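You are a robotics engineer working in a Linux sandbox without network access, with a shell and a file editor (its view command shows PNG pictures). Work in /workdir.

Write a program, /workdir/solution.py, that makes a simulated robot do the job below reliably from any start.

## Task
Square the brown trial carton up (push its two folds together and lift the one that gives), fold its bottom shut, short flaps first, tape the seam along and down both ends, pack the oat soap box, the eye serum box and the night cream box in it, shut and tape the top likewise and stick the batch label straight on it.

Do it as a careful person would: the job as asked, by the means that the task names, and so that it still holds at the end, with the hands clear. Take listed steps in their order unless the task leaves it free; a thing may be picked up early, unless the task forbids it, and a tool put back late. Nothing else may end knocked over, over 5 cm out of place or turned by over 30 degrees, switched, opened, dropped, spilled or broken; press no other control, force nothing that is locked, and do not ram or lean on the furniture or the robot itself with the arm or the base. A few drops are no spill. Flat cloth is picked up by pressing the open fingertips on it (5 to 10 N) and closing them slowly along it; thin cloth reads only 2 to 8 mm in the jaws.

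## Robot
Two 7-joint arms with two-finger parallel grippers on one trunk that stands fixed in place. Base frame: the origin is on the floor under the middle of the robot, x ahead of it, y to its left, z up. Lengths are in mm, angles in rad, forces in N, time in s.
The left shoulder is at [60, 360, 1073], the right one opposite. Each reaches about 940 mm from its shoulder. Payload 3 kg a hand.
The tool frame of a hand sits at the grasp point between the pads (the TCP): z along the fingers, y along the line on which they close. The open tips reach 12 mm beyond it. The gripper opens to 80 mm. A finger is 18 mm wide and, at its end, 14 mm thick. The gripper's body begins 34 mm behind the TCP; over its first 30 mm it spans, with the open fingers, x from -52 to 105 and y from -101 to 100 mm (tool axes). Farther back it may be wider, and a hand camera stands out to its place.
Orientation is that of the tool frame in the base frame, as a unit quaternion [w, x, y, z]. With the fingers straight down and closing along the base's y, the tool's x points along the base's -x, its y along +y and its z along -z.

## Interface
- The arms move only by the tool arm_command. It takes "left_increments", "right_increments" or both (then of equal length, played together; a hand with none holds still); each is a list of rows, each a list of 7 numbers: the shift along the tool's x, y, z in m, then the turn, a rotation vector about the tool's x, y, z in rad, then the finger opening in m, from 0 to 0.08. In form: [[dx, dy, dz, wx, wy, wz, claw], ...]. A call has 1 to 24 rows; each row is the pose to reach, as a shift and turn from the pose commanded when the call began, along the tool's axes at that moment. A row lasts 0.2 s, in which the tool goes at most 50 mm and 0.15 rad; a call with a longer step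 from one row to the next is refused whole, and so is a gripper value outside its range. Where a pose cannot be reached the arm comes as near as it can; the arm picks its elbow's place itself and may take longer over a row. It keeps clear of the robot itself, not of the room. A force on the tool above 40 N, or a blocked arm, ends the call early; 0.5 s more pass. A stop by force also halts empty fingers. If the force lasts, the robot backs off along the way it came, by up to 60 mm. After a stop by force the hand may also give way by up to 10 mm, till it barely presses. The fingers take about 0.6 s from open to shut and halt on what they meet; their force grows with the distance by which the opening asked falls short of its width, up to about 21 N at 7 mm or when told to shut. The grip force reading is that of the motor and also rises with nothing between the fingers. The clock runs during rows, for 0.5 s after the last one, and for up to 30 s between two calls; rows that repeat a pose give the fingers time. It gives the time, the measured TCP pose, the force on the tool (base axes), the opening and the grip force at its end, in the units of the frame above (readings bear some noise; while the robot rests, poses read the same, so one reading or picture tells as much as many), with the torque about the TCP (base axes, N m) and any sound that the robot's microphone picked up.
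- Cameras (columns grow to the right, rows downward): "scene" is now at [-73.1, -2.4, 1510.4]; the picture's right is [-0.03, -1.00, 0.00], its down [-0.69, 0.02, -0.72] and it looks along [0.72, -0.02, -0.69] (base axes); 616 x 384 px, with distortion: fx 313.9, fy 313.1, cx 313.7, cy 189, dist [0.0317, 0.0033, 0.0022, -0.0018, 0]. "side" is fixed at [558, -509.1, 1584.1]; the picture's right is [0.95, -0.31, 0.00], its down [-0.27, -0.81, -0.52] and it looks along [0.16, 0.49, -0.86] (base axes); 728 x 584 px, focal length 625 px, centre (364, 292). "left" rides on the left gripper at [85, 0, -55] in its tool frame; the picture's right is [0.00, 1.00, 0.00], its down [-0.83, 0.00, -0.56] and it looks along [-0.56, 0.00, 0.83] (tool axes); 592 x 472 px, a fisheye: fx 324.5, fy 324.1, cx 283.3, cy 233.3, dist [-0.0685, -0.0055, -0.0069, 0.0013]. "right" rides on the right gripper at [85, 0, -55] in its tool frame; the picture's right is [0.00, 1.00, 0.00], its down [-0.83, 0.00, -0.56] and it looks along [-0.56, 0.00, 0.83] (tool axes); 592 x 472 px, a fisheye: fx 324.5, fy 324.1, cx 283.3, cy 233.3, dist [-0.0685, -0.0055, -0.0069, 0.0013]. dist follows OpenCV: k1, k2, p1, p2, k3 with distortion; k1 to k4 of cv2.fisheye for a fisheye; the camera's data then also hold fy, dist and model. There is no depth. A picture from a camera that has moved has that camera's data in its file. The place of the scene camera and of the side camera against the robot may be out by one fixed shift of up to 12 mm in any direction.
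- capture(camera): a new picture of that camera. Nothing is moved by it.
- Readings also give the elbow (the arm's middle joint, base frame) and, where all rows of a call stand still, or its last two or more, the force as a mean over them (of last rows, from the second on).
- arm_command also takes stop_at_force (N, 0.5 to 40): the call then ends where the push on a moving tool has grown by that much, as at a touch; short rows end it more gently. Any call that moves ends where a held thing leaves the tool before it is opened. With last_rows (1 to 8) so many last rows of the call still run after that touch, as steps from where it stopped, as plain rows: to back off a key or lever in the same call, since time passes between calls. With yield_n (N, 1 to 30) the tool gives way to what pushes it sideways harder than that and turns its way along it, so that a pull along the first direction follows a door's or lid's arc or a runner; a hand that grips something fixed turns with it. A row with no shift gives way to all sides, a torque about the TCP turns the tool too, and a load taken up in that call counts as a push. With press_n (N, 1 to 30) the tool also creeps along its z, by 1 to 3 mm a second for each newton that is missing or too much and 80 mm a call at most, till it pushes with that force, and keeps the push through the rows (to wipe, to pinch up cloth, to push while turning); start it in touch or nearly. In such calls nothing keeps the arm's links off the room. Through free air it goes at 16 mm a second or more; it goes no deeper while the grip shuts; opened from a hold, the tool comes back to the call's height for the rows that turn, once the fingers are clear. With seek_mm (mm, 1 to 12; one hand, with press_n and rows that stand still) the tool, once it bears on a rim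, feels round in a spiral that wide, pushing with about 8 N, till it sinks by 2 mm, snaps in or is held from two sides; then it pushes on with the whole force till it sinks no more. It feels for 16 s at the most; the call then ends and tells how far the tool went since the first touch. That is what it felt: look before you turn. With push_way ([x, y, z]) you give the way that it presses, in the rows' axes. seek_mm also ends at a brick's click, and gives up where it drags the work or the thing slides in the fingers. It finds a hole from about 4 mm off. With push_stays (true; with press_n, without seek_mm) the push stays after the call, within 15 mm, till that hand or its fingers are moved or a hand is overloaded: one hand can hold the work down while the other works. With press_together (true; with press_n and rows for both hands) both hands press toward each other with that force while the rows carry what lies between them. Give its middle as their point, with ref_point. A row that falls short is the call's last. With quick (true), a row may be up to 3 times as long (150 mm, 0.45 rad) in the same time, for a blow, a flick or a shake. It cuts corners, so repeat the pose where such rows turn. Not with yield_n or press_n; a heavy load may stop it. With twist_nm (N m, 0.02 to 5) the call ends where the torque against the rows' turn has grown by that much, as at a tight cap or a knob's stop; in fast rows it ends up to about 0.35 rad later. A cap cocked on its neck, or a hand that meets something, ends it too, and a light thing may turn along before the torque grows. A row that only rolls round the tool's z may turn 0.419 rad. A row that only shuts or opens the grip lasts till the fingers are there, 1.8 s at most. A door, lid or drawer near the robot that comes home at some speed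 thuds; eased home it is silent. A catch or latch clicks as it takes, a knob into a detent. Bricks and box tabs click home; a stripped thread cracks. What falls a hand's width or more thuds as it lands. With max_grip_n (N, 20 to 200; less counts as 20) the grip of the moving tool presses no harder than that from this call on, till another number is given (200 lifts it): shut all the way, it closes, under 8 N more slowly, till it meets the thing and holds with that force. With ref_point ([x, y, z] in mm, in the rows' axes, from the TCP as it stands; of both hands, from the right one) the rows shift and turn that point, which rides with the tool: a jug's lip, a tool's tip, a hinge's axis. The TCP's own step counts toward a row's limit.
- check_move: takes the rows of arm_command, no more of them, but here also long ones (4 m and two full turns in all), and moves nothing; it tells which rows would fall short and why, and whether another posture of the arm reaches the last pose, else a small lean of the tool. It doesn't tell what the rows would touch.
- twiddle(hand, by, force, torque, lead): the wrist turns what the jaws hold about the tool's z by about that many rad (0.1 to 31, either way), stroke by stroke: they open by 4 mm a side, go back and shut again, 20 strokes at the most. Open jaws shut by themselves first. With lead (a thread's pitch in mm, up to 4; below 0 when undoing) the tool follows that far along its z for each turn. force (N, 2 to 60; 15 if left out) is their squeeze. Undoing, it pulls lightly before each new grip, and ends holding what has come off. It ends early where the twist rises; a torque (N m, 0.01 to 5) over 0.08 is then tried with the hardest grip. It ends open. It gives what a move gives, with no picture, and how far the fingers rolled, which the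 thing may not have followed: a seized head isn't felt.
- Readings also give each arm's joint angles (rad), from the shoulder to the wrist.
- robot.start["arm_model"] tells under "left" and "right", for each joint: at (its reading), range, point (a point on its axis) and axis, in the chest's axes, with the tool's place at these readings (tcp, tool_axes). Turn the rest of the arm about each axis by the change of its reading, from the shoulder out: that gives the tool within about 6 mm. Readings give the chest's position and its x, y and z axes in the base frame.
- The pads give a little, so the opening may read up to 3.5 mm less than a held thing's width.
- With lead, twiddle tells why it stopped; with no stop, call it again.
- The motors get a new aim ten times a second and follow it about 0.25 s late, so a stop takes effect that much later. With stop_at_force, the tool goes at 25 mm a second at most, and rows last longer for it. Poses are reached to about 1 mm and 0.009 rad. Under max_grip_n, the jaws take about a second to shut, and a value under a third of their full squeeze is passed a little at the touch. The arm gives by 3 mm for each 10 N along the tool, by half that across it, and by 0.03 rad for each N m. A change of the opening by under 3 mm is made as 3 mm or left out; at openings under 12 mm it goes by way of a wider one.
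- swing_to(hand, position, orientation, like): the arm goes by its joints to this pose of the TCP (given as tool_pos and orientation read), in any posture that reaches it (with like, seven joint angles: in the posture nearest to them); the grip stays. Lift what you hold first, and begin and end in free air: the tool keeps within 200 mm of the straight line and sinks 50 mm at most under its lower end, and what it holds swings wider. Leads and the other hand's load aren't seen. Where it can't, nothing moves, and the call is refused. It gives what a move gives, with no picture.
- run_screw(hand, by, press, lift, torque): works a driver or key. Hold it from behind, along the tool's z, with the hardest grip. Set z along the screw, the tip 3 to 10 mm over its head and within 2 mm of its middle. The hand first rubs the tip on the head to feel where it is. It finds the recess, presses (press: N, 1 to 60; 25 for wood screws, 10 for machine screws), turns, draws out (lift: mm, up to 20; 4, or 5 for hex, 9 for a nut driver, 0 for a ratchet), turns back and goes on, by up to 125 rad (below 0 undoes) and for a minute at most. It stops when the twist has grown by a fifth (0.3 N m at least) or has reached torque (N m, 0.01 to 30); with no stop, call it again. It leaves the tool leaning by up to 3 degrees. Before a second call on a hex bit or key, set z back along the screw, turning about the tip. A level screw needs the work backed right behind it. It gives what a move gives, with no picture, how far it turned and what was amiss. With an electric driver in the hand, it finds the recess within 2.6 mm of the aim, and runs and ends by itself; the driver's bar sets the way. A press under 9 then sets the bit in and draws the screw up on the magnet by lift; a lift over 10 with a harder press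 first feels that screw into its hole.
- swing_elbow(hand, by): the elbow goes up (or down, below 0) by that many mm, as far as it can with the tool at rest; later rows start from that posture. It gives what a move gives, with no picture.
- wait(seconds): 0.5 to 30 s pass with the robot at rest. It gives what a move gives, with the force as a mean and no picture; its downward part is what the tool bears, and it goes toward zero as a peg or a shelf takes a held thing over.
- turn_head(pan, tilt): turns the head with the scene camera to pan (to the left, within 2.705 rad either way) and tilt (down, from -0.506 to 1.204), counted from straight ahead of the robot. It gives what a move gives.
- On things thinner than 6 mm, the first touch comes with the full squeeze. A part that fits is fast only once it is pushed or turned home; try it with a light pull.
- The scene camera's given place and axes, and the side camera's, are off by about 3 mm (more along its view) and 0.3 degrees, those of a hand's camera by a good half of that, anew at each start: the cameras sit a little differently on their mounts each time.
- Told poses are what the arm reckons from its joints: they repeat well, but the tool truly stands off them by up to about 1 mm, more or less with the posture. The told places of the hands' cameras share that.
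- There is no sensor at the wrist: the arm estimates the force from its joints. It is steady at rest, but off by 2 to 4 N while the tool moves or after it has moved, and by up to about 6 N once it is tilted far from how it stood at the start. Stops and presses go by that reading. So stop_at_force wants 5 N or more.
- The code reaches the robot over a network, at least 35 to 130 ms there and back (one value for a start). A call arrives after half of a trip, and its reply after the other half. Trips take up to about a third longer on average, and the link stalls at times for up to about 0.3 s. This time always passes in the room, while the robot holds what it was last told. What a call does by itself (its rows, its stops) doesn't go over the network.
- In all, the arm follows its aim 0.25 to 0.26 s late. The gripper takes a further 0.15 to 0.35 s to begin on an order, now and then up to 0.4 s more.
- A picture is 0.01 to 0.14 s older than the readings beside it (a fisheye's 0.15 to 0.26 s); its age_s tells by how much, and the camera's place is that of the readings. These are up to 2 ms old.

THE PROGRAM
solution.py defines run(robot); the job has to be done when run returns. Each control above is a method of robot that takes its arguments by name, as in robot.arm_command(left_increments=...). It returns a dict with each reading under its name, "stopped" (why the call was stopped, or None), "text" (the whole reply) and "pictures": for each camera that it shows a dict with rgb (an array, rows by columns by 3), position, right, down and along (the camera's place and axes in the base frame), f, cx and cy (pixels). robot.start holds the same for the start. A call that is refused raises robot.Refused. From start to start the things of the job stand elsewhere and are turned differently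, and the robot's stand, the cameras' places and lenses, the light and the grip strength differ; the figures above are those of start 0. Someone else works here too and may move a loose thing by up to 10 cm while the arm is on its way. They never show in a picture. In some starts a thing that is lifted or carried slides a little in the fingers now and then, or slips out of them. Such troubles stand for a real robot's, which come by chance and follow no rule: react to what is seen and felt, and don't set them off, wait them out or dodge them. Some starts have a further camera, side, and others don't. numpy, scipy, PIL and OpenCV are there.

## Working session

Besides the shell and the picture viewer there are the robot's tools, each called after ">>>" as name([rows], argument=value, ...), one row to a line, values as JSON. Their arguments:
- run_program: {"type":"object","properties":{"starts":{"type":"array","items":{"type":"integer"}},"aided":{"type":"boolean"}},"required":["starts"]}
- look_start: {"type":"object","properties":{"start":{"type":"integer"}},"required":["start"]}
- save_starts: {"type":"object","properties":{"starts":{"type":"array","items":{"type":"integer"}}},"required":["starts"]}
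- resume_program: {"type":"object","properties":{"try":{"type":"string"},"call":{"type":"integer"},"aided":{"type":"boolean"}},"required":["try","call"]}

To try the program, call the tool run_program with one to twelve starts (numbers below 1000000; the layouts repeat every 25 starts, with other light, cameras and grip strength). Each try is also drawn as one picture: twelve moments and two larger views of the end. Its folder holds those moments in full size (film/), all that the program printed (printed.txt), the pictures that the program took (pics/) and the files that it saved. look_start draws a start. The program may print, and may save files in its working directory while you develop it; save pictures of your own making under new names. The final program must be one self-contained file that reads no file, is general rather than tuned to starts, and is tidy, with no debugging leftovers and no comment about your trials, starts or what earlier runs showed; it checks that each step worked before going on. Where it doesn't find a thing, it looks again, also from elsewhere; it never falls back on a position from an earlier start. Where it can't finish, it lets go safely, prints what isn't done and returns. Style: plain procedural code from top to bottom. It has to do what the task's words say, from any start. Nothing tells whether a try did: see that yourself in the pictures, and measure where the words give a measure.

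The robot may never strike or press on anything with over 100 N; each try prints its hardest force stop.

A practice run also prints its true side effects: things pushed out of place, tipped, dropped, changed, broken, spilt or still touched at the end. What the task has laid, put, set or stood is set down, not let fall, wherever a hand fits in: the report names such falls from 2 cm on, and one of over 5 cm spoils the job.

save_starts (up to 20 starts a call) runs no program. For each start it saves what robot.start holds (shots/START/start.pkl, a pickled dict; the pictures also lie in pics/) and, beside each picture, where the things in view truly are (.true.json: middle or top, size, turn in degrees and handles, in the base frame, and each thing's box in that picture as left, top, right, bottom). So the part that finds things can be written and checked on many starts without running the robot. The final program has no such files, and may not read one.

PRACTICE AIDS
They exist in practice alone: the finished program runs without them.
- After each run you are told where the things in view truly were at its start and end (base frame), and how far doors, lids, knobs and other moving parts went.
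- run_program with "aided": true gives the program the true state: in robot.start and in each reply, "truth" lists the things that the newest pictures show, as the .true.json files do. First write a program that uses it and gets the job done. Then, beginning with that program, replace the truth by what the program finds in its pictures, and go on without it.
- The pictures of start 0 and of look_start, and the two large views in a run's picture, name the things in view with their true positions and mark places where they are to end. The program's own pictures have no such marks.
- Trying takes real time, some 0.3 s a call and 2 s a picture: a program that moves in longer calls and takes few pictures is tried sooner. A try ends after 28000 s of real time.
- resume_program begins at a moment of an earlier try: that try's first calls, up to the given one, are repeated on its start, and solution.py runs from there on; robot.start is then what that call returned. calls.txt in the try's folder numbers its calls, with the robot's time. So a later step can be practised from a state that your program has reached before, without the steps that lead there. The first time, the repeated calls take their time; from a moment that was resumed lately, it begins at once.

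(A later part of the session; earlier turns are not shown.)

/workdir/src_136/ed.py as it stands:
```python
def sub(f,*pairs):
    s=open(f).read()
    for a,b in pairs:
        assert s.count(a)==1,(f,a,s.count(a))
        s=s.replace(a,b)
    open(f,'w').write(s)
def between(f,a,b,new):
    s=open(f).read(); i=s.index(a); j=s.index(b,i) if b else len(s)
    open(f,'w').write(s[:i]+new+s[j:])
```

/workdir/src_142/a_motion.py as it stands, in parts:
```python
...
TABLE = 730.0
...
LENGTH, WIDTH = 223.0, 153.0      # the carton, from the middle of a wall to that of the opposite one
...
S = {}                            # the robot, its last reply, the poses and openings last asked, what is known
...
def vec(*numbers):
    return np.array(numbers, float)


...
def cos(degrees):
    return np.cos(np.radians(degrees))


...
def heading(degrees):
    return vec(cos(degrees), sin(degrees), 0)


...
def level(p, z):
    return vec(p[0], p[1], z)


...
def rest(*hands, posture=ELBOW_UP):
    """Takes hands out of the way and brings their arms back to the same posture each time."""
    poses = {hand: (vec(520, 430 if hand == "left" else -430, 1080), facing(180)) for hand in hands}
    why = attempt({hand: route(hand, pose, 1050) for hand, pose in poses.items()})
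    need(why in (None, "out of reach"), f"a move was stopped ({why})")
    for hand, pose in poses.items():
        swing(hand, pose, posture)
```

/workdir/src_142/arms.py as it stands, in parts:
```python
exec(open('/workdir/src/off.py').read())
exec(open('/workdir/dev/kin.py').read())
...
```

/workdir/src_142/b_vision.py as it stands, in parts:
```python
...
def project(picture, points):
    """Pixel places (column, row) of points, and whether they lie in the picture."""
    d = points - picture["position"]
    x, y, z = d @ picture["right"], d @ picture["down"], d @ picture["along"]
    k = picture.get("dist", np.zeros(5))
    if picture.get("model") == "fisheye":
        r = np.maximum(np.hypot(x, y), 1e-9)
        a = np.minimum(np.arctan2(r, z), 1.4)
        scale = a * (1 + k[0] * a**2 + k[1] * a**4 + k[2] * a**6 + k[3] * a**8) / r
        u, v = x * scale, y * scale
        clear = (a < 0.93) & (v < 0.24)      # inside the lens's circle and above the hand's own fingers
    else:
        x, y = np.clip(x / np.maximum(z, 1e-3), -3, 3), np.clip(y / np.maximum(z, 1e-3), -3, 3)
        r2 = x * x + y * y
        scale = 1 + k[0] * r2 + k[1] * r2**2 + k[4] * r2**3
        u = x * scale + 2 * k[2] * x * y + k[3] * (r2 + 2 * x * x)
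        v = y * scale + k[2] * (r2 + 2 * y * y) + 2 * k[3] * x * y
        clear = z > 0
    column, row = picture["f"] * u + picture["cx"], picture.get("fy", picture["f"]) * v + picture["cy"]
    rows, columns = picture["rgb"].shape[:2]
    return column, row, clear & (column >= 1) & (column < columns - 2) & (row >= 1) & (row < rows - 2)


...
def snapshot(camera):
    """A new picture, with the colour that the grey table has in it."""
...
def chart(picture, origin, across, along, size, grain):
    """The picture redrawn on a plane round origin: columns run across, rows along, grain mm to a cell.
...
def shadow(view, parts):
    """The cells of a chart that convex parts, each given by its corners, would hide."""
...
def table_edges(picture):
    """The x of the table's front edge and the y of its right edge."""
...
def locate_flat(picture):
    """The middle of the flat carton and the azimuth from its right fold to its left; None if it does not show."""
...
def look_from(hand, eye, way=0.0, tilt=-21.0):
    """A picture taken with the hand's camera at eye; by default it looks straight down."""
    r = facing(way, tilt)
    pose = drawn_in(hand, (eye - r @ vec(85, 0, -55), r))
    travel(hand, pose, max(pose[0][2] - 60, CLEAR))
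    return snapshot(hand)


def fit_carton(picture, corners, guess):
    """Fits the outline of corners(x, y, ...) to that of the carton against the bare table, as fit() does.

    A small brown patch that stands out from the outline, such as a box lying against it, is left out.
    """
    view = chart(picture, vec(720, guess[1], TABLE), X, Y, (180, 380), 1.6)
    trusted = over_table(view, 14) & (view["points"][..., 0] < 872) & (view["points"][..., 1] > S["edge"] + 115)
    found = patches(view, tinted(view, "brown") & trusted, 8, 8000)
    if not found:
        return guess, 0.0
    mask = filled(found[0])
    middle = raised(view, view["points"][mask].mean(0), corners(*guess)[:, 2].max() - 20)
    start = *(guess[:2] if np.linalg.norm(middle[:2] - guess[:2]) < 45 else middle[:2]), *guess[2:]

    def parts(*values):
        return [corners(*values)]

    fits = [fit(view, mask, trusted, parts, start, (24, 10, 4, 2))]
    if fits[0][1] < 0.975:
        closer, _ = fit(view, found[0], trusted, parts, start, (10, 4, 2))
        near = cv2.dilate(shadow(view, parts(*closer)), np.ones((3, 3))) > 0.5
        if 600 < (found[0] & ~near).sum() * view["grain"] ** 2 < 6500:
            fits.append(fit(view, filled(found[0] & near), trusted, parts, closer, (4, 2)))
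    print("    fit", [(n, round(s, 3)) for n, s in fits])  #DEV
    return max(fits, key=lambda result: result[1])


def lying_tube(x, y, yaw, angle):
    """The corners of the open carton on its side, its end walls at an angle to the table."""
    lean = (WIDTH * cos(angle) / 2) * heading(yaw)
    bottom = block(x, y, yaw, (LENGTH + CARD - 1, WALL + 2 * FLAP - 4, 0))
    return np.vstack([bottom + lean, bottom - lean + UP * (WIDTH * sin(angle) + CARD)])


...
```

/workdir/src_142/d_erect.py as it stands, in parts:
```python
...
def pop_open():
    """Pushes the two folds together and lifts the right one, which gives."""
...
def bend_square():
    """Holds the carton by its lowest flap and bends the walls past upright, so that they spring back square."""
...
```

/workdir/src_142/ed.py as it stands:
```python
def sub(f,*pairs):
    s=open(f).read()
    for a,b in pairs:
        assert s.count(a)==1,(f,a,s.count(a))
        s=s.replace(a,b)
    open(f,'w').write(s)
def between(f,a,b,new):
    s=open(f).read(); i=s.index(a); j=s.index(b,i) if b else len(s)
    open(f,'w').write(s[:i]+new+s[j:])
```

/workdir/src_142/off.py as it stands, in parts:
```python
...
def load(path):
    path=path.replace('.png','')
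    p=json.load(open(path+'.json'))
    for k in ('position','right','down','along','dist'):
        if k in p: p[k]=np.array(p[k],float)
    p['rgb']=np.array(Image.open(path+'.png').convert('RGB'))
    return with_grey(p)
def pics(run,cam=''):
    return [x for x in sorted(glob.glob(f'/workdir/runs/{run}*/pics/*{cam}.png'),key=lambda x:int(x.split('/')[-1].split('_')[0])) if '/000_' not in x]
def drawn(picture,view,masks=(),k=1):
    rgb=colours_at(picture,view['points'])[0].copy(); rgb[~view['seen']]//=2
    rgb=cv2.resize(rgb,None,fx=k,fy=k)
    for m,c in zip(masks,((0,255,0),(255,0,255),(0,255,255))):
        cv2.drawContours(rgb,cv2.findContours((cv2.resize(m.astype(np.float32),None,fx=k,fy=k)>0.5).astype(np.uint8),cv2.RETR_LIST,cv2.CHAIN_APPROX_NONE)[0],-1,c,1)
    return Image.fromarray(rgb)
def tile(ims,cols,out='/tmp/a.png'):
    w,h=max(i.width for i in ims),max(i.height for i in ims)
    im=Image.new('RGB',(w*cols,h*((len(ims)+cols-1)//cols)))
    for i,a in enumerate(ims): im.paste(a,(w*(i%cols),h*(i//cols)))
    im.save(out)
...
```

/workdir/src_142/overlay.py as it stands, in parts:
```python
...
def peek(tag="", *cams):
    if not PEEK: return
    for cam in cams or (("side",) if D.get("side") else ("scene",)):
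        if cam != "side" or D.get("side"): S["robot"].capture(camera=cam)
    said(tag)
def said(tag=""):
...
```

```bash
cd /workdir/src; cat > /tmp/o10.py <<'E'
exec(open('/workdir/src/off.py').read())
src=''.join(l for l in open('/workdir/src_131/b_vision.py') if not l.rstrip().endswith('#DEV'))
new_fit=fit_carton
exec(src[src.index('def fit_carton'):src.index('def lying_tube')]); old_fit=fit_carton
run='142_start731'
sc = load(pics(run,'scene')[0]); S['front'],S['edge']=table_edges(sc); print(S['front'],S['edge'])
ims=[]
for f in pics(run,'right'):
    p=load(f)
    if p['position'][2]<1290: continue
    e=p['position']; g=(e[0]+5,e[1]+(200 if e[2]<1320 else 240),90)
    r=[fn(p,lying_tube,(*g,a)) for a in (90,25) for fn in (old_fit,new_fit)]
    print(f[-14:],e,[(n,round(s,3)) for n,s in r])
    view = chart(p, vec(720, -60, TABLE), X, Y, (180, 380), 1.6)
    ims.append(drawn(p,view,[shadow(view,[lying_tube(*r[1][0])]),shadow(view,[lying_tube(*r[3][0])])]))
    if len(ims)==5: break
tile(ims,5)
E
python3 /tmp/o10.py | sed 's/np.float64//g; s/array//g'; PEEK=1 ./mk.py dev 'survey(); STRICT=True; go_on(2,3)'
```

```text
565.0 -521.0
/168_right.png [ 700.  -248.9 1300.7] [(([ 696.9, -127.5,   88.3,  106.8]), (0.951)), (([ 695.8, -127.5,   88.7,  106.1]), (0.96)), (([720.3, -81.1,  86.7,  28.6]), (0.987)), (([720.3, -81.1,  86.7,  28.6]), (0.987))]
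/195_right.png [ 692.4 -327.3 1300.6] [(([ 694.3, -134.7,   87.8,   93.5]), (0.953)), (([ 693.3, -134.7,   88.3,   93.2]), (0.96)), (([720.8, -81.7,  86.8,  27.5]), (0.988)), (([720.8, -81.7,  86.8,  27.5]), (0.988))]
/224_right.png [ 688.  -339.2 1301. ] [(([ 693.2, -135.6,   87.7,   91.7]), (0.952)), (([ 692.3, -135.8,   88.2,   91.4]), (0.959)), (([720.3, -82.1,  86.8,  27.5]), (0.987)), (([720.3, -82.1,  86.8,  27.5]), (0.987))]
/252_right.png [ 692.9 -136.7 1301.1] [(([719.1, -78.8,  86.4,  30.9]), (0.985)), (([719.1, -78.8,  86.4,  30.9]), (0.985)), (([719.2, -79. ,  86.5,  30.5]), (0.985)), (([719.2, -79. ,  86.5,  30.5]), (0.985))]
/255_right.png [ 692.8 -196.7 1331.1] [(([ 718.5, -119. ,   86.9,  118.6]), (0.94)), (([ 718.5, -119. ,   86.9,  118.6]), (0.94)), (([719.5, -80.1,  86.6,  29.8]), (0.987)), (([719.5, -80.1,  86.6,  29.8]), (0.987))]
```

View /tmp/a.png

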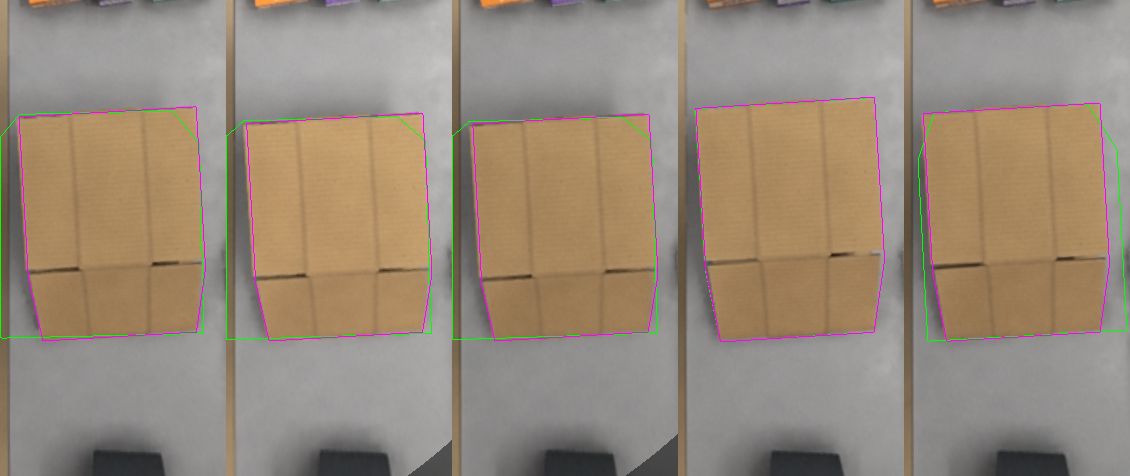

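```bash
cd /workdir/src; cat > /tmp/t9.txt <<'E'
S.update(front=565.0, edge=-521.0)
STRICT = True
S["claw"].update(left=50, right=50)
S["flat"] = locate_flat(snapshot("left")); print(S["flat"]); said()
pop_open(); peek("popped", "scene"); bend_square(); peek("bent", "scene")
E
PEEK=1 ./mk.py dev "$(cat /tmp/t9.txt)"
```

```text
(no output)
```

>>> resume_program(try="142_start731", call=93)

```text
start 731: the program ran to its end; ended at 243 s after 50 calls; force stops 0; side effects: none; picture: runs/143_start731/film.png
truly, at the start (base frame, mm): brown trial carton middle [649.0, 132.0, 732.0], turned -83.0 degrees; oat soap box middle [705.0, -218.0, 745.0], turned 170.0 degrees; brown trial carton inside top [604.0, 127.0, 808.0], turned -83.0 degrees; eye serum box middle [660.0, -355.0, 747.0], turned 44.0 degrees; night cream box middle [872.0, -130.0, 750.0], turned 46.0 degrees; batch label middle [710.0, 342.0, 805.0], turned -87.0 degrees; brown trial carton back bottom flap middle [578.0, -27.0, 741.0], turned to 0.0 degrees (shut 90.0, open 0.0); brown trial carton back wall middle [666.0, -17.0, 741.0], turned to 178.0 degrees (shut 90.0, open 0.0); label feeder middle [736.0, 343.0, 767.0], turned -87.0 degrees; brown trial carton back top flap middle [754.0, -7.0, 741.0], turned to 0.0 degrees (shut 90.0, open 0.0); brown trial carton left wall middle [645.0, 167.0, 738.0], turned to 2.0 degrees (shut 90.0, open 0.0); brown trial carton left bottom flap middle [560.0, 157.0, 738.0], turned to 0.0 degrees (shut 90.0, open 0.0); brown trial carton front bottom flap middle [560.0, 122.0, 732.0], turned to 0.0 degrees (shut 90.0, open 0.0); brown trial carton left top flap middle [729.0, 177.0, 738.0], turned to 0.0 degrees (shut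 90.0, open 0.0); brown trial carton front top flap middle [737.0, 142.0, 732.0], turned to 0.0 degrees (shut 90.0, open 0.0); blue tape gun middle [764.0, 519.0, 759.0], turned 10.0 degrees
truly, at the end (base frame, mm): brown trial carton middle [698.0, -50.0, 732.0], turned -93.0 degrees; oat soap box middle [627.0, -457.0, 745.0], turned 170.0 degrees; brown trial carton inside top [654.0, -49.0, 809.0], turned -93.0 degrees; eye serum box middle [830.0, -458.0, 747.0], turned -7.0 degrees; night cream box middle [721.0, -458.0, 750.0], turned -8.0 degrees; batch label middle [710.0, 342.0, 805.0], turned -87.0 degrees; brown trial carton front bottom flap middle [609.0, -47.0, 732.0], turned to -0.0 degrees (shut 90.0, open 0.0); brown trial carton right bottom flap middle [608.0, -155.0, 809.0], turned to -0.0 degrees (shut 90.0, open 0.0); brown trial carton back bottom flap middle [610.0, -40.0, 884.0], turned to 1.4 degrees (shut 90.0, open 0.0); brown trial carton left bottom flap middle [618.0, 68.0, 809.0], turned to 0.0 degrees (shut 90.0, open 0.0); brown trial carton right wall middle [693.0, -159.0, 809.0], turned to 92.4 degrees (shut 90.0, open 0.0); brown trial carton right top flap middle [778.0, -163.0, 809.0], turned to -0.0 degrees (shut 90.0, open 0.0); brown trial carton back wall middle [698.0, -44.0, 885.0], turned to 87.6 degrees (shut 90.0, open 0.0); brown trial carton left wall middle [703.0, 64.0, 809.0], turned to 92.4 degrees (shut 90.0, open 0.0); brown trial carton back top flap middle [787.0, -48.0, 885.0], turned to 0.0 degrees (shut 90.0, open 0.0); brown trial carton front top flap middle [787.0, -54.0, 732.0], turned to 0.1 degrees (shut 90.0, open 0.0)
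truly, parts that move: brown trial carton back bottom flap turns from 90 (shut) to 0 (open) degrees: 0 at the start, 0 to 1.4 on the way, 1.4 at the end; brown trial carton back wall turns from 90 (shut) to 0 (open) degrees: 178 at the start, 45 to 178 on the way, 87.6 at the end; brown trial carton back top flap turns from 90 (shut) to 0 (open) degrees: 0 at the start, 0 to 0 on the way, 0 at the end; brown trial carton left wall turns from 90 (shut) to 0 (open) degrees: 2 at the start, 2 to 135 on the way, 92.4 at the end; brown trial carton left bottom flap turns from 90 (shut) to 0 (open) degrees: 0 at the start, 0 to 0 on the way, 0 at the end; brown trial carton front bottom flap turns from 90 (shut) to 0 (open) degrees: 0 at the start, 0 to 1.1 on the way, -0 at the end; brown trial carton left top flap turns from 90 (shut) to 0 (open) degrees: 0 at the start, 0 to 0 on the way, 0 at the end; brown trial carton front top flap turns from 90 (shut) to 0 (open) degrees: 0 at the start, 0 to 0.1 on the way, 0.1 at the end
    [134] @42 r [700.7 -79.4 841.5] e[-0.2 -2.2  3.2] F[-3.3 -3.8  5.7] g43.5
END @50 t=242.8 real=103
```

```bash
cd /workdir/runs; cat 143_start731/log.txt | cut -c1-190
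```

```text
(array([ 700.6, -119.4,  730. ]), np.float64(89.67377745729907))
> pop_open @2 t=156
    [table] @8 l [702.2  89.9 742.8] e[0. 0. 0.] F[1.2 0.9 1.4] g44.1
    [table] @8 r [ 700.  -328.9  742.1] e[0.6 0.5 0. ] F[0.4 0.1 0.9] g44.1
    [in] @9 l [702.6  70.8 742.9] e[ 0.5  1.9 -0.4] F[0.6 5.8 2.1] g44.1
    [in] @9 r [ 699.9 -317.3  744.8] e[ 0.4 -2.9  0.2] F[ 2.  -5.   0.6] g44.1
    [pressed] @11 l [705.5  82.1 742.9] e[ 3.4 13.2 -0.4] F[ 1.1 24.8  3.8] g44.1
    [pressed] @11 r [ 700.4 -305.2  744.8] e[0. 0. 0.] F[ -0.4 -25.5   1.1] g44.1
    [lift] @13 l [705.6  83.  742.8] e[ 3.5 14.1 -0.5] F[ 0.9 27.   3.9] g44.1
    [lift] @13 r [ 700.6 -301.5  771.7] e[0. 0. 0.] F[ -1.3 -27.8   4.1] g44.1
    [lift] @15 l [705.6  83.  742.8] e[ 3.5 14.1 -0.5] F[ 1.  26.7  3.6] g44.1
    [lift] @15 r [ 700.9 -293.   800.8] e[0. 0. 0.] F[ -1.  -25.4   9.7] g44.1
    [lift] @17 l [703.5  75.2 742.8] e[ 1.4  6.3 -0.5] F[ 1.  13.1  1.9] g44.1
    [lift] @17 r [ 700.7 -292.2  819.6] e[0. 0. 0.] F[ 0.3 -9.   5.2] g44.1
    [lift] @19 l [703.3  73.3 742.7] e[ 1.2  4.4 -0.6] F[0.8 9.5 0.7] g44.1
    [lift] @19 r [ 699.9 -279.6  840.6] e[0. 0. 0.] F[ 0.  -8.5  3.9] g44.1
    [held] @22 l [701.5  72.  746.2] e[-0.2  0.7 -0.5] F[ 2.2  2.1 -0.2] g44.1
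    [held] @22 r [ 699.8 -232.8  864.4] e[-0.2  4.  -1.7] F[-0.8 -2.1  1.1] g44.1
    [let] @24 l [702.1  72.4 747.1] e[0.4 1.1 0.4] F[1.9 3.6 1.3] g44.1
    [let] @24 r [ 699.2 -310.9  778.9] e[-0.3  2.6 -2. ] F[-0.6 -3.7  2. ] g44.1
    tube (array([701.7,  62.3, 730. ]), np.float64(89.67377745729907), 25.0)
> bend_square @29 t=201
    [flap] @34 l [579.6 -48.4 746.8] e[ 0.5 -1.4  8.4] F[ 0.   0.7 20.4] g0.0
    [125] @37 l [579.6 -48.3 746.8] e[ 0.5 -1.3  8.4] F[ 0.9  1.3 21.4] g0.0
    [125] @37 r [700.  -93.1 853.8] e[-0.8  0.2  0.6] F[1.2 1.2 1.2] g44.1
    [128] @39 r [700.1 -88.2 849. ] e[-0.7 -0.5  0.5] F[ 0.   0.4 -0.3] g44.1
    [130] @40 r [700.  -84.1 845.8] e[-0.8  0.   0.6] F[-1.4  0.5  1.8] g44.1
    [132] @41 r [700.1 -80.8 842.7] e[-0.8 -0.2  0.9] F[-0.2 -0.2  1.8] g44.1
    [134] @42 r [700.7 -79.4 841.5] e[-0.2 -2.2  3.2] F[-3.3 -3.8  5.7] g43.5
END @50 t=242.8 real=103
```

```bash
cd /workdir/src; ls; md5sum *.py | head -20; grep -n "def tube_shows" -A60 d_erect.py
```

```text
a_motion.py
arms.py
b_vision.py
c_boxes.py
d_erect.py
e_tape.py
ed.py
f_pack.py
g_label.py
lint.py
mk.py
off.py
overlay.py
trace.txt
z_run.py
9ff3ad0b2ebe16422fb7ee7fd09a248f  a_motion.py
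d387f2f742d7650870da2439e2ec44c4  arms.py
78ffd3a3c60c216f5be9fcef0e4aacda  b_vision.py
28a0de2613481f72acee2f2ca8e4914d  c_boxes.py
cb05558d2956611501f8da565ea4b972  d_erect.py
ee05e021b2472194a0a62894117d80f6  e_tape.py
b5f510abf5bb8aa8e09b85e0d29e393f  ed.py
85532eb137ac094454ad583901a28dbc  f_pack.py
67c9dc89eee05980e2f72bce99721f4c  g_label.py
bf461d47b912c4d56380a8856bdbbb9c  lint.py
29ea567b69059ee38011fdd2a18dc49d  mk.py
f2befc1634a362f29e6f7fbcfa2b3762  off.py
4985c1d5ac2a3a6509f38c8b96fba7e0  overlay.py
53691e9b0e7010a83a5eae151d35e114  z_run.py
146:def tube_shows():
147-    """Looks down on the opened carton and its right wall, and notes its place and the angle of its end walls."""
148-    corner, yaw, angle = S["tube"]
149-    middle = corner - (LENGTH + WIDTH * cos(angle)) / 2 * heading(yaw)
150-    rest("left")
151-    for eye in (level(middle - 200 * heading(yaw), 1300), level(middle - 240 * heading(yaw), 1340)):
152-        found, share = fit_carton(look_from("right", eye), lying_tube, (*middle[:2], yaw, angle))
153-        said()  #DEV
154-        if share > 0.95:
155-            middle, yaw, angle = vec(*found[:2], TABLE), *found[2:]
156-            S["tube"] = middle + (LENGTH + WIDTH * cos(angle) + 2) / 2 * heading(yaw), yaw, angle
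157-            S["carton"] = middle, yaw
158-            return True
159-    return False
160-
161-
162-def square_carton():
163-    if "tube" in S and tube_shows() and S["tube"][2] > 15:
164-        corner, yaw, angle = S["tube"]
165-        p, r = on_right_wall(angle - 5)
166-        beside = [(level(corner + 40 * heading(yaw), 940), facing(yaw, 25)), (p - 25 * heading(yaw), r)]
167-        travel_both(beside, 960, claw=44)
168-    else:
169-        fetch_carton()
170-        pop_open()
171-    bend_square()
172-    need(tube_shows() and abs(S["tube"][2] - 90) < 10, "the carton does not stay square")
173-
174-
175-# ---------------------------------------------------------------- turning and placing the carton
176-
177-def clasping(pinch, yaw, roll, half):
178-    """The poses in which the open fingertips of the two hands are on the end walls."""
179-    axis = heading(yaw)
180-    down = turned(axis, roll) @ -UP
181-    slant = 14 * min(1.0, 1.42 * cos(roll))
182-    return [by_tip(pinch + side * axis * (half + 9 * sin(slant)),
183-                   axes(down * sin(slant) - side * axis * cos(slant), -down)) for side in (1, -1)]
184-
185-
186-def span():
187-    """Half the distance between the fingertips of the two hands."""
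188-    left, right = [p + TIP * r[:, 2] for p, r in map(measured, HANDS)]
189-    return np.linalg.norm(left - right) / 2
190-
191-
192-def tumble(middle, yaw, offset, roll, goal):
193-    """Takes the carton by its end walls and gives it a quarter turn, its top going away from the robot.
194-
195-    middle and goal are the middle of its walls before and after; the hands take it at an offset from there.
196-    """
197-    pinch, end = middle + turned(UP, yaw - 90) @ offset, goal + turned(Y, 90) @ offset
198-    travel_both(clasping(pinch + 50 * UP, yaw, roll, 150), 1060, claw=50)
199-    both([clasping(pinch, yaw, roll, 135)], step=15)
200-    both([clasping(pinch, yaw, roll, 109.5)], step=5)
201-    half = span() - 9 * abs(S["aim"]["left"][1][:, 2] @ turned(heading(yaw), roll) @ UP)
202-    show(f"clasp {half:.1f}")  #DEV
203-    need(111 < half < 116, "the carton is not between the hands")
204-    half -= 3.6
205-    both([clasping(pinch + 20 * UP, yaw, roll, half)], step=8)
206-    both([clasping(pinch + (end - pinch) * t + UP * (20 + 55 * sin(180 * t)), yaw + (90 - yaw) * t, roll + 90 * t, half)
```

```bash
cd /workdir/src; cat /tmp/o10.py; cat off.py; cat mk.py
```

```text
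exec(open('/workdir/src/off.py').read())
src=''.join(l for l in open('/workdir/src_131/b_vision.py') if not l.rstrip().endswith('#DEV'))
new_fit=fit_carton
exec(src[src.index('def fit_carton'):src.index('def lying_tube')]); old_fit=fit_carton
run='142_start731'
sc = load(pics(run,'scene')[0]); S['front'],S['edge']=table_edges(sc); print(S['front'],S['edge'])
ims=[]
for f in pics(run,'right'):
    p=load(f)
    if p['position'][2]<1290: continue
    e=p['position']; g=(e[0]+5,e[1]+(200 if e[2]<1320 else 240),90)
    r=[fn(p,lying_tube,(*g,a)) for a in (90,25) for fn in (old_fit,new_fit)]
    print(f[-14:],e,[(n,round(s,3)) for n,s in r])
    view = chart(p, vec(720, -60, TABLE), X, Y, (180, 380), 1.6)
    ims.append(drawn(p,view,[shadow(view,[lying_tube(*r[1][0])]),shadow(view,[lying_tube(*r[3][0])])]))
    if len(ims)==5: break
tile(ims,5)
import json,glob,pickle,sys,time
for f in sorted(glob.glob('/workdir/src/[a-z]_*.py')): exec(''.join(l for l in open(f) if not l.rstrip().endswith('#DEV')))
sys.path.insert(0,'/workdir/dev')
from PIL import Image, ImageDraw
from sheet import sheet
from tools_truth import truth
np.set_printoptions(precision=1, suppress=True, linewidth=200)
S['chest']=vec(0,0,1073)
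def load(path):
    path=path.replace('.png','')
    p=json.load(open(path+'.json'))
    for k in ('position','right','down','along','dist'):
        if k in p: p[k]=np.array(p[k],float)
    p['rgb']=np.array(Image.open(path+'.png').convert('RGB'))
    return with_grey(p)
def pics(run,cam=''):
    return [x for x in sorted(glob.glob(f'/workdir/runs/{run}*/pics/*{cam}.png'),key=lambda x:int(x.split('/')[-1].split('_')[0])) if '/000_' not in x]
def drawn(picture,view,masks=(),k=1):
    rgb=colours_at(picture,view['points'])[0].copy(); rgb[~view['seen']]//=2
    rgb=cv2.resize(rgb,None,fx=k,fy=k)
    for m,c in zip(masks,((0,255,0),(255,0,255),(0,255,255))):
        cv2.drawContours(rgb,cv2.findContours((cv2.resize(m.astype(np.float32),None,fx=k,fy=k)>0.5).astype(np.uint8),cv2.RETR_LIST,cv2.CHAIN_APPROX_NONE)[0],-1,c,1)
    return Image.fromarray(rgb)
def tile(ims,cols,out='/tmp/a.png'):
    w,h=max(i.width for i in ims),max(i.height for i in ims)
    im=Image.new('RGB',(w*cols,h*((len(ims)+cols-1)//cols)))
    for i,a in enumerate(ims): im.paste(a,(w*(i%cols),h*(i//cols)))
    im.save(out)
def shots(run,cam):
    """(picture, truth) of a run's own captures with one camera, for runs from scratch"""
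    T=[(n,d) for n,c,d in pickle.load(open(glob.glob(f'/workdir/runs/{run}*/state.pkl')[0],'rb'))[2] if c==cam]
    P=pics(run,cam); assert len(P)==len(T),(len(P),len(T))
    for f,(n,d) in zip(P,T): yield n,load(f),d
#!/usr/bin/env python3
"""mk.py final | mk.py dev [CODE] [RUN MARK[#k]] ; env PEEK=0 turns dev pictures off"""
import sys, glob, pickle, base64, re, os, py_compile
parts = sorted(glob.glob('/workdir/src/[a-z]_*.py'))
text = "".join(open(p).read() for p in parts)
if sys.argv[1] == 'final':
    text = "".join(l for l in text.splitlines(True) if not l.rstrip().endswith('#DEV'))
else:
    code = sys.argv[2] if len(sys.argv) > 2 else ""
    saved = None
    if len(sys.argv) > 3:
        folder = glob.glob(f'/workdir/runs/{sys.argv[3]}*')[0]
        side, marks, _ = pickle.load(open(glob.glob(folder + '/**/state.pkl', recursive=True)[0], 'rb'))
        name, _, k = sys.argv[4].partition('#')
        m = [m for m in marks if m[0] == name][int(k or 0)]
        saved = base64.b64encode(pickle.dumps((m[1], side, m[2]))).decode()
        print("resume", os.path.basename(folder), "call", m[1])
    trace = open('/workdir/src/trace.txt').read().split()
    text += f"\nSAVED = {saved!r}\nCODE = {code!r}\nTRACE = {trace!r}\nPEEK = {os.environ.get('PEEK', '1') == '1'}\n" + open('/workdir/src/overlay.py').read()
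open('/workdir/solution.py', 'w').write(text)
py_compile.compile('/workdir/solution.py', doraise=True)
```

```bash
cd /workdir/src; sed -n 1,162p d_erect.py; grep -n "def fit_carton" -A50 b_vision.py; cat z_run.py
```

```text
# ---------------------------------------------------------------- squaring the carton

def find_flat(near=None):
    """Looks for the flat carton with the left hand: where it is expected, where the head sees it, elsewhere."""
    for near in [near, "head", *[vec(700, y, TABLE) for y in (250, 50)]]:
        if isinstance(near, str):
            rest("left")
            near = (locate_flat(snapshot("scene")) or [None])[0]
        flat = None if near is None else locate_flat(look_down("left", near + vec(-40, 60, 0), 1060))
        if flat:
            print("    flat", flat); said()  #DEV
            return flat
    raise RuntimeError("the flat carton was not found")


def on_flat(hand, middle, yaw, z):
    """The pose that has a hand's fingertips on its half of the flat carton."""
    out, way = (80, yaw) if hand == "left" else (130, yaw + 180)
    return level(middle + out * heading(way), z), facing(way)


def drag_flat(hands, middle, yaw, goal, goal_yaw):
    """Presses fingertips on the flat carton and draws it over the table. Tells whether they met it."""
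    follow({hand: route(hand, on_flat(hand, middle, yaw, TABLE + 100), 900) for hand in hands}, claw=50)
    follow({hand: [on_flat(hand, middle, yaw, TABLE + 45)] for hand in hands}, step=15)
    met = all(feel(hand, on_flat(hand, middle, yaw, TABLE + 15)[0]) for hand in hands)
    show("flat")  #DEV
    if met:
        low = {hand: S["aim"][hand][0][2] - 4 for hand in hands}
        follow({hand: [on_flat(hand, middle + (goal - middle) * t, yaw + (goal_yaw - yaw) * t, low[hand])
                       for t in np.linspace(0, 1, 6)] for hand in hands}, step=12, turn=0.05)
        show("dragged")  #DEV
    follow({hand: [(level(S["aim"][hand][0], TABLE + 100), S["aim"][hand][1])] for hand in hands}, step=20)
    if "right" in hands:
        rest("right")
    return met


def fetch_carton():
    """Drags the flat carton to where both hands reach its folds."""
    goal = vec(max(700, S["front"] + 134), max(S["edge"] + 338, -120), TABLE)
    middle, yaw = find_flat()
    for k in range(5):
        if abs(middle[0] - goal[0]) < 8 + k and abs(middle[1] - goal[1]) < 14 + k and abs(yaw - 90) < 4 + k:
            S["flat"] = middle, yaw
            return
        if in_reach("right", on_flat("right", middle + 15 * X, yaw, TABLE + 10)):
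            hands, end = HANDS, (goal, 90.0)
        else:
            hands, end = ["left"], (vec(goal[0], min(middle[1] - 50, 140), TABLE), yaw)
        middle, yaw = find_flat(end[0] if drag_flat(hands, middle, yaw, *end) else middle)
    raise RuntimeError("the flat carton could not be drawn into place")


def squeeze(way, inward, up, newtons, step):
    """Moves the right hand while it pushes along a way."""
    p, r = S["aim"]["right"]
    follow({"right": [(p + inward * way + up * UP, r)] * (1 if up else 8)}, step=step, press_n=newtons,
           push_way=[float(v) for v in r.T @ way])


def on_right_wall(angle, under=14.0):
    """The pose in which the right fingertips bear the right wall at an angle, some way under its upper fold."""
    corner, yaw, _ = S["tube"]
    r, out = facing(yaw + 180, max(0.0, angle - 90) / 2), -heading(yaw)
    wall = out * cos(angle) + UP * sin(angle)
    return corner + LENGTH * out + WIDTH * wall - under * (UP if angle < 90 else wall) - r @ vec(-9, 0, TIP), r


def on_left_fold(angle):
    """The pose in which the left fingertips back the left fold and the hand leans clear of the rising wall."""
    corner, yaw, _ = S["tube"]
    tilt = np.clip(angle - 38, 0, 25)
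    r, high = facing(yaw, tilt), 18 * sin(tilt) + 1.5
    return corner + high * (UP - heading(yaw) * cos(angle) / sin(angle)) - r @ vec(-9, 0, TIP), r


def pop_open():
    """Pushes the two folds together and lifts the right one, which gives."""
    middle, yaw = S["flat"]
    way = heading(yaw)

    def apart():
        return (measured("left")[0] - measured("right")[0]) @ way
    outside = [(level(middle + (FLAT / 2 + 24) * heading(side), TABLE + 74), facing(side)) for side in (yaw, yaw + 180)]
    travel_both([(p + 26 * UP, r) for p, r in outside], 900, claw=44)
    both([outside], step=15)
    for hand, (p, _) in zip(HANDS, outside):
        met = feel(hand, level(p, TABLE + 19)) or feel(hand, level(p, TABLE + 5), 5, step=2)
        need(met and measured(hand)[0][2] < TABLE + 17, "no room beside the carton")
    show("table")  #DEV
    (left, r), (right, s) = S["aim"]["left"], S["aim"]["right"]
    both([((left - 21 * way + 0.5 * UP, r), (right + 15 * way + 2.5 * UP, s))], step=4)
    show("in")  #DEV
    for newtons in (14, 28):
        squeeze(way, 0, 0, newtons, 2)
    show("pressed"); peek()  #DEV
    need(abs(apart() - FLAT - 18) < 12, "the folds are not between the hands")
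    for stage in ((0, 26, 28, 2), (4, 26, 28, 2), (8, 21, 12, 3), (8, 21, 12, 3)):
        squeeze(way, *stage)
        show("lift"); peek()  #DEV
    need(apart() < FLAT - 4, "the carton did not open")
    S["tube"] = middle + ((measured("left")[0] - middle) @ way - 11) * way, yaw, 25.0
    # The fingers rise with the fold: sliding down on it while the wall is low, they would wedge it.
    both([(on_left_fold(angle), on_right_wall(angle, under))
          for angle, under in ((45, 0), (50, 0), (54, 1), (58, 4), (62, 9), (64, 14))], step=8)
    pause(4)
    show("held"); peek()  #DEV
    follow({"right": [on_right_wall(angle) for angle in range(60, 15, -5)]}, step=12)
    show("let"); peek()  #DEV
    shift("right", -15 * way)
    shift("left", 25 * way + 10 * UP, step=10)
    print("    tube", S["tube"]); peek()  #DEV


def bend_square():
    """Holds the carton by its lowest flap and bends the walls past upright, so that they spring back square."""
    corner, yaw, angle = S["tube"]
    near, r = heading(yaw + 90), facing(yaw + 90, 56)
    hold = by_tip(corner + (WALL / 2 + FLAP - 14) * near - 110 * heading(yaw) + 22 * UP, r)[0]
    travel("left", (hold + 50 * near + 30 * UP, r), 920, claw=0)
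    follow({"left": [(hold + 25 * near, r), (hold, r)]}, step=10)
    need(feel("left", hold - 22 * UP), "the lowest flap was not met")
    shift("left", -9 * UP, step=3)
    show("flap", "left"); peek()  #DEV
    follow({"right": [on_right_wall(a) for a in np.arange(angle - 5, 126, 5)]}, step=8)
    show("125"); peek()  #DEV
    idle = force("right")
    for most in range(128, 146, 2):
        follow({"right": [on_right_wall(most)]}, step=4)
        show(f"{most}", "right")  #DEV
        if np.linalg.norm(force("right") - idle) > 7:
            break
    peek()  #DEV
    pause(10)
    follow({"right": [on_right_wall(a) for a in np.arange(most, 74, -5)]}, step=15)
    S["tube"] = corner, yaw, 90.0
    peek("let")  #DEV
    follow({"left": [(hold, r), (hold + 50 * near + 10 * UP, r)]}, step=10)
    shift("right", 80 * UP - 30 * heading(yaw))
    peek("free")  #DEV


def tube_shows():
    """Looks down on the opened carton and its right wall, and notes its place and the angle of its end walls."""
    corner, yaw, angle = S["tube"]
    middle = corner - (LENGTH + WIDTH * cos(angle)) / 2 * heading(yaw)
    rest("left")
    for eye in (level(middle - 200 * heading(yaw), 1300), level(middle - 240 * heading(yaw), 1340)):
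        found, share = fit_carton(look_from("right", eye), lying_tube, (*middle[:2], yaw, angle))
        said()  #DEV
        if share > 0.95:
            middle, yaw, angle = vec(*found[:2], TABLE), *found[2:]
            S["tube"] = middle + (LENGTH + WIDTH * cos(angle) + 2) / 2 * heading(yaw), yaw, angle
            S["carton"] = middle, yaw
            return True
    return False


def square_carton():
255:def fit_carton(picture, corners, guess):
256-    """Fits the outline of corners(x, y, ...) to that of the carton against the bare table, as fit() does.
257-
258-    A small brown patch that stands out from the outline, such as a box lying against it, is left out.
259-    """
260-    view = chart(picture, vec(720, guess[1], TABLE), X, Y, (180, 380), 1.6)
261-    trusted = over_table(view, 14) & (view["points"][..., 0] < 872) & (view["points"][..., 1] > S["edge"] + 115)
262-    found = patches(view, tinted(view, "brown") & trusted, 8, 8000)
263-    if not found:
264-        return guess, 0.0
265-    mask = filled(found[0])
266-    middle = raised(view, view["points"][mask].mean(0), corners(*guess)[:, 2].max() - 20)
267-    start = *(guess[:2] if np.linalg.norm(middle[:2] - guess[:2]) < 45 else middle[:2]), *guess[2:]
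268-
269-    def parts(*values):
270-        return [corners(*values)]
271-
272-    fits = [fit(view, mask, trusted, parts, start, (24, 10, 4, 2))]
273-    if fits[0][1] < 0.975:
274-        closer, _ = fit(view, found[0], trusted, parts, start, (10, 4, 2))
275-        near = cv2.dilate(shadow(view, parts(*closer)), np.ones((3, 3))) > 0.5
276-        if 600 < (found[0] & ~near).sum() * view["grain"] ** 2 < 6500:
277-            fits.append(fit(view, filled(found[0] & near), trusted, parts, closer, (4, 2)))
278-    print("    fit", [(n, round(s, 3)) for n, s in fits])  #DEV
279-    return max(fits, key=lambda result: result[1])
280-
281-
282-def lying_tube(x, y, yaw, angle):
283-    """The corners of the open carton on its side, its end walls at an angle to the table."""
284-    lean = (WIDTH * cos(angle) / 2) * heading(yaw)
285-    bottom = block(x, y, yaw, (LENGTH + CARD - 1, WALL + 2 * FLAP - 4, 0))
286-    return np.vstack([bottom + lean, bottom - lean + UP * (WIDTH * sin(angle) + CARD)])
287-
288-
289-def lying_carton(x, y, yaw):
290-    """The corners of the carton on its side, with its bottom shut and its open top toward the robot."""
291-    return block(*(vec(x, y, 0) + (FLAP - CARD) / 2 * heading(yaw + 90))[:2], yaw,
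292-                 (LENGTH + CARD, WALL + FLAP + 1, WIDTH + CARD))
293-
294-
295-def standing_carton(x, y, yaw, hinge, long, short):
296-    """The corners of the carton on one end, with the long and short flaps at its other end bent in by these angles."""
297-    return np.vstack([block(x, y, yaw, (LENGTH + CARD, WIDTH + CARD, hinge - TABLE)),
298-                      block(x, y, yaw, (LENGTH - 1, WIDTH + CARD - 2 * FLAP * sin(long), 0), hinge + FLAP * cos(long)),
299-                      block(x, y, yaw, (LENGTH + CARD - 2 * FLAP * sin(short), WIDTH - 5, 0),
300-                            hinge - 4 + FLAP * cos(short))])
301-
302-
303-def tape_shows(picture, middle, across, along, reach):
304-    """Whether a band on both sides of a line is redder than the card beside it, up to reach from the middle."""
305-    view = chart(picture, middle, across, along, (56, reach), 2.0)


# ---------------------------------------------------------------- the job

def begin(robot):
    S.update(robot=robot, last=robot.start, chest=vec(*robot.start["chest position"]), sounds=[], boxes={}, again=False)
    S.update({"camera error": np.zeros(3), "held": dict.fromkeys(HANDS)})
    S["aim"] = {hand: measured(hand) for hand in HANDS}
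    S["claw"] = dict.fromkeys(HANDS, 80.0)


def stand_back():
    """Lets go of the carton, puts back the gun or a box that a hand carries and takes the hands out of the way."""
    if S["held"]["left"] == "gun" and gap("left") < 15:
        S["held"]["left"] = None
    if S["held"]["right"] and not holds_box(S["held"]["right"][0]):
        S["held"]["right"] = None
    if S["held"]["left"] == "gun":
        lay_gun_down()
    for hand in HANDS:
        p, r = S["aim"][hand]
        if not S["held"][hand]:
            attempt({hand: [(p, r)]}, claw=max(S["claw"][hand], 16))
        p = p - 25 * r[:, 2] * (r[2, 2] > -0.5 and not S["held"][hand])
        attempt({hand: [(p, r), (level(p, max(p[2] + 70, 1010)), r)]}, step=15)
    if S["held"]["right"]:
        name, (p, r) = S["held"]["right"]
        travel("right", (p + 40 * UP, r), 975, step=25)
        feel("right", p)
        release_box(name)
    rest(*HANDS)


def persist(step, *values):
    """Does a step, in five tries at the most.

    After a failed one the hands stand back, and a box that has come into the carton's way is set aside again.
    """
    for tries in range(5):
        S["again"] = tries > 0
        try:
            if tries:
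                stand_back()
            if tries and S["boxes"] and step not in (survey, park_boxes, pack):
                park_boxes()
            return step(*values)
        except (RuntimeError, S["robot"].Refused) as trouble:
            print("    TROUBLE", step.__name__, trouble, D["n"]); peek("trouble")  #DEV
            if STRICT: raise KeyError  #DEV
            if tries == 4:
                raise RuntimeError(trouble) from None


def give_up():
    """Lets go of everything and takes the hands clear, as far as that can be done."""
    try:
        stand_back()
        if S["held"]["left"] == "label":
            put_label_back()
            rest("left")
    except (RuntimeError, S["robot"].Refused) as trouble:
        print(f"The hands could not be taken clear: {trouble}.")


def run(robot):
    begin(robot)
    steps = [("find the table", survey),
             ("set the boxes aside", park_boxes),
             ("square the carton", square_carton),
             ("turn it bottom up", turn_bottom_up),
             ("open out its bottom", open_out, BOTTOM_UP),
             ("fold the bottom shut", fold_flaps, BOTTOM_UP),
             ("tape the bottom", tape_shut, BOTTOM_UP),
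             ("slide the carton clear", place_in_the_open, BOTTOM_UP),
             ("turn it on its side", turn_on_its_side),
             ("turn it upright", turn_upright),
             ("open out its top", open_out, UPRIGHT),
             *[(f"pack the {name}", pack, name) for name in STOWED],
             ("fold the top shut", fold_flaps, UPRIGHT),
             ("tape the top", tape_shut, UPRIGHT),
             ("slide the carton clear", place_in_the_open, UPRIGHT),
             ("lay the label on", lay_label, UPRIGHT + 1.5),
             ("press the label down", press_label, UPRIGHT + 1.5),
             ("put the tape gun back", return_gun),
             ("take the hands clear", rest, *HANDS)]
    for done, (_, step, *values) in enumerate(steps):
        if not FIRST <= done < LAST: continue  #DEV
        mark(f"s{done}"); print(f"STEP {done} {_} @{D['n']} t={S['last']['time_s']:.0f}")  #DEV
        try:
            persist(step, *values)
        except (RuntimeError, robot.Refused) as trouble:
            print(f"Stopped: {trouble}. Not done: {', '.join(what for what, *_ in steps[done:])}.")
            return give_up()
    print("The carton is packed, taped and labelled.")
```

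```bash
cd /workdir/src; PYTHONPATH=. python3 - <<'E'
from ed import *
sub('d_erect.py',
('''    corner, yaw, angle = S["tube"]
    middle = corner - (LENGTH + WIDTH * cos(angle)) / 2 * heading(yaw)
    rest("left")
    for eye in (level(middle - 200 * heading(yaw), 1300), level(middle - 240 * heading(yaw), 1340)):
        found, share = fit_carton(look_from("right", eye), lying_tube, (*middle[:2], yaw, angle))
''','''    corner, yaw, angle = S["tube"]
    middles = {a: corner - (LENGTH + WIDTH * cos(a)) / 2 * heading(yaw) for a in (angle, 25.0, 90.0)}
    rest("left")
    for beside, z in ((200, 1300), (240, 1340)):
        picture = look_from("right", level(middles[angle] - beside * heading(yaw), z))
        fits = [fit_carton(picture, lying_tube, (*middle[:2], yaw, a)) for a, middle in middles.items()]
        found, share = max(fits, key=lambda result: result[1])
'''))
E
cat > /tmp/o11.py <<'E'
exec(open('/workdir/src/off.py').read())
import re
for run in sorted(glob.glob('/workdir/runs/14[012]_start*'))+sorted(glob.glob('/workdir/runs/13[6789]_start*')):
    run=run.split('/')[-1]
    sc=pics(run,'scene')
    if not sc: continue
    try:
        S['front'],S['edge']=table_edges(load(sc[0]))
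    except Exception as e:
        print(run,'edge?',e); continue
    k=0
    for f in pics(run,'right'):
        e=np.array(json.load(open(f.replace('.png','.json')))['position'])
        if abs(e[2]-1300)>6: continue
        p=load(f)
        corner=vec(e[0]+5,e[1]+200+LENGTH/2,TABLE)
        t=time.time()
        r=[fit_carton(p,lying_tube,(*(corner-(LENGTH+WIDTH*cos(a))/2*heading(90))[:2],90,a)) for a in (90,25)]
        print(run,f[-14:],[(np.array(n),round(s,3)) for n,s in r],round(time.time()-t,1))
        k+=1
        if k==(4 if '731' in run else 1): break
E
python3 /tmp/o11.py
```

```text
142_start731 /168_right.png [(array([ 695.8, -127.5,   88.7,  106.1]), np.float64(0.96)), (array([720.3, -80.9,  86.6,  28.8]), np.float64(0.988))] 0.3
142_start731 /195_right.png [(array([ 693.3, -134.7,   88.3,   93.2]), np.float64(0.96)), (array([720.8, -81.7,  86.7,  27.6]), np.float64(0.987))] 0.2
142_start731 /224_right.png [(array([ 692.3, -135.8,   88.2,   91.4]), np.float64(0.959)), (array([720.2, -82.1,  86.8,  27.5]), np.float64(0.987))] 0.2
142_start731 /252_right.png [(array([719.1, -78.8,  86.4,  30.9]), np.float64(0.985)), (array([719.2, -78.7,  86.5,  30.6]), np.float64(0.984))] 0.3
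142_start732 /140_right.png [(array([701.4,  -7. ,  89.8,  90.6]), np.float64(0.991)), (array([718.7,  46.4,  90.2,  33.5]), np.float64(0.974))] 0.2
142_start733 /137_right.png [(array([702.7, -45.5,  89.1,  91.6]), np.float64(0.989)), (array([716.3,   8.4,  90.5,  33. ]), np.float64(0.915))] 0.2
142_start734 /164_right.png [(array([731.6, -39.3,  89. ,  91.6]), np.float64(0.989)), (array([741.5,  15.8,  89.5,  26.8]), np.float64(0.987))] 0.2
142_start735 /158_right.png [(array([703.5,   6.9,  88.5,  91.9]), np.float64(0.99)), (array([714.5,  61. ,  90.8,  33.9]), np.float64(0.901))] 0.3
142_start736 /161_right.png [(array([701.5,  49.1,  89.1,  91.3]), np.float64(0.988)), (array([717.4, 102.2,  90. ,  33.8]), np.float64(0.974))] 0.2
142_start737 /138_right.png [(array([701.1,  -8.6,  88.1,  91. ]), np.float64(0.987)), (array([715.8,  43.7,  89.4,  35.4]), np.float64(0.97))] 0.3
142_start738 /149_right.png [(array([722.4,  43.8,  89.7,  90.5]), np.float64(0.99)), (array([739.9,  97.7,  90.1,  29.2]), np.float64(0.982))] 0.2
142_start739 /139_right.png [(array([750.8, -45.2,  89.8,  90.7]), np.float64(0.99)), (array([748.5,   8.2,  89.8,  28.8]), np.float64(0.99))] 0.3
142_start740 /136_right.png [(array([703.4, -45.2,  89.5,  90.7]), np.float64(0.99)), (array([717. ,   7.5,  90.1,  35.1]), np.float64(0.976))] 0.3
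142_start741 /148_right.png [(array([709. , -43.7,  89.7,  91.6]), np.float64(0.991)), (array([713.2,  10.5,  92.1,  34.3]), np.float64(0.893))] 0.2
142_start742 /139_right.png [(array([701.2, -44. ,  88.8,  90.9]), np.float64(0.986)), (array([718.9,   8.9,  89.8,  33.4]), np.float64(0.974))] 0.2
136_start725 /588_right.png [(array([673.9,  45.1, 131.1, 123.5]), np.float64(0.975)), (array([648.1,  78.5, 129. ,  54.4]), np.float64(0.975))] 0.4
```

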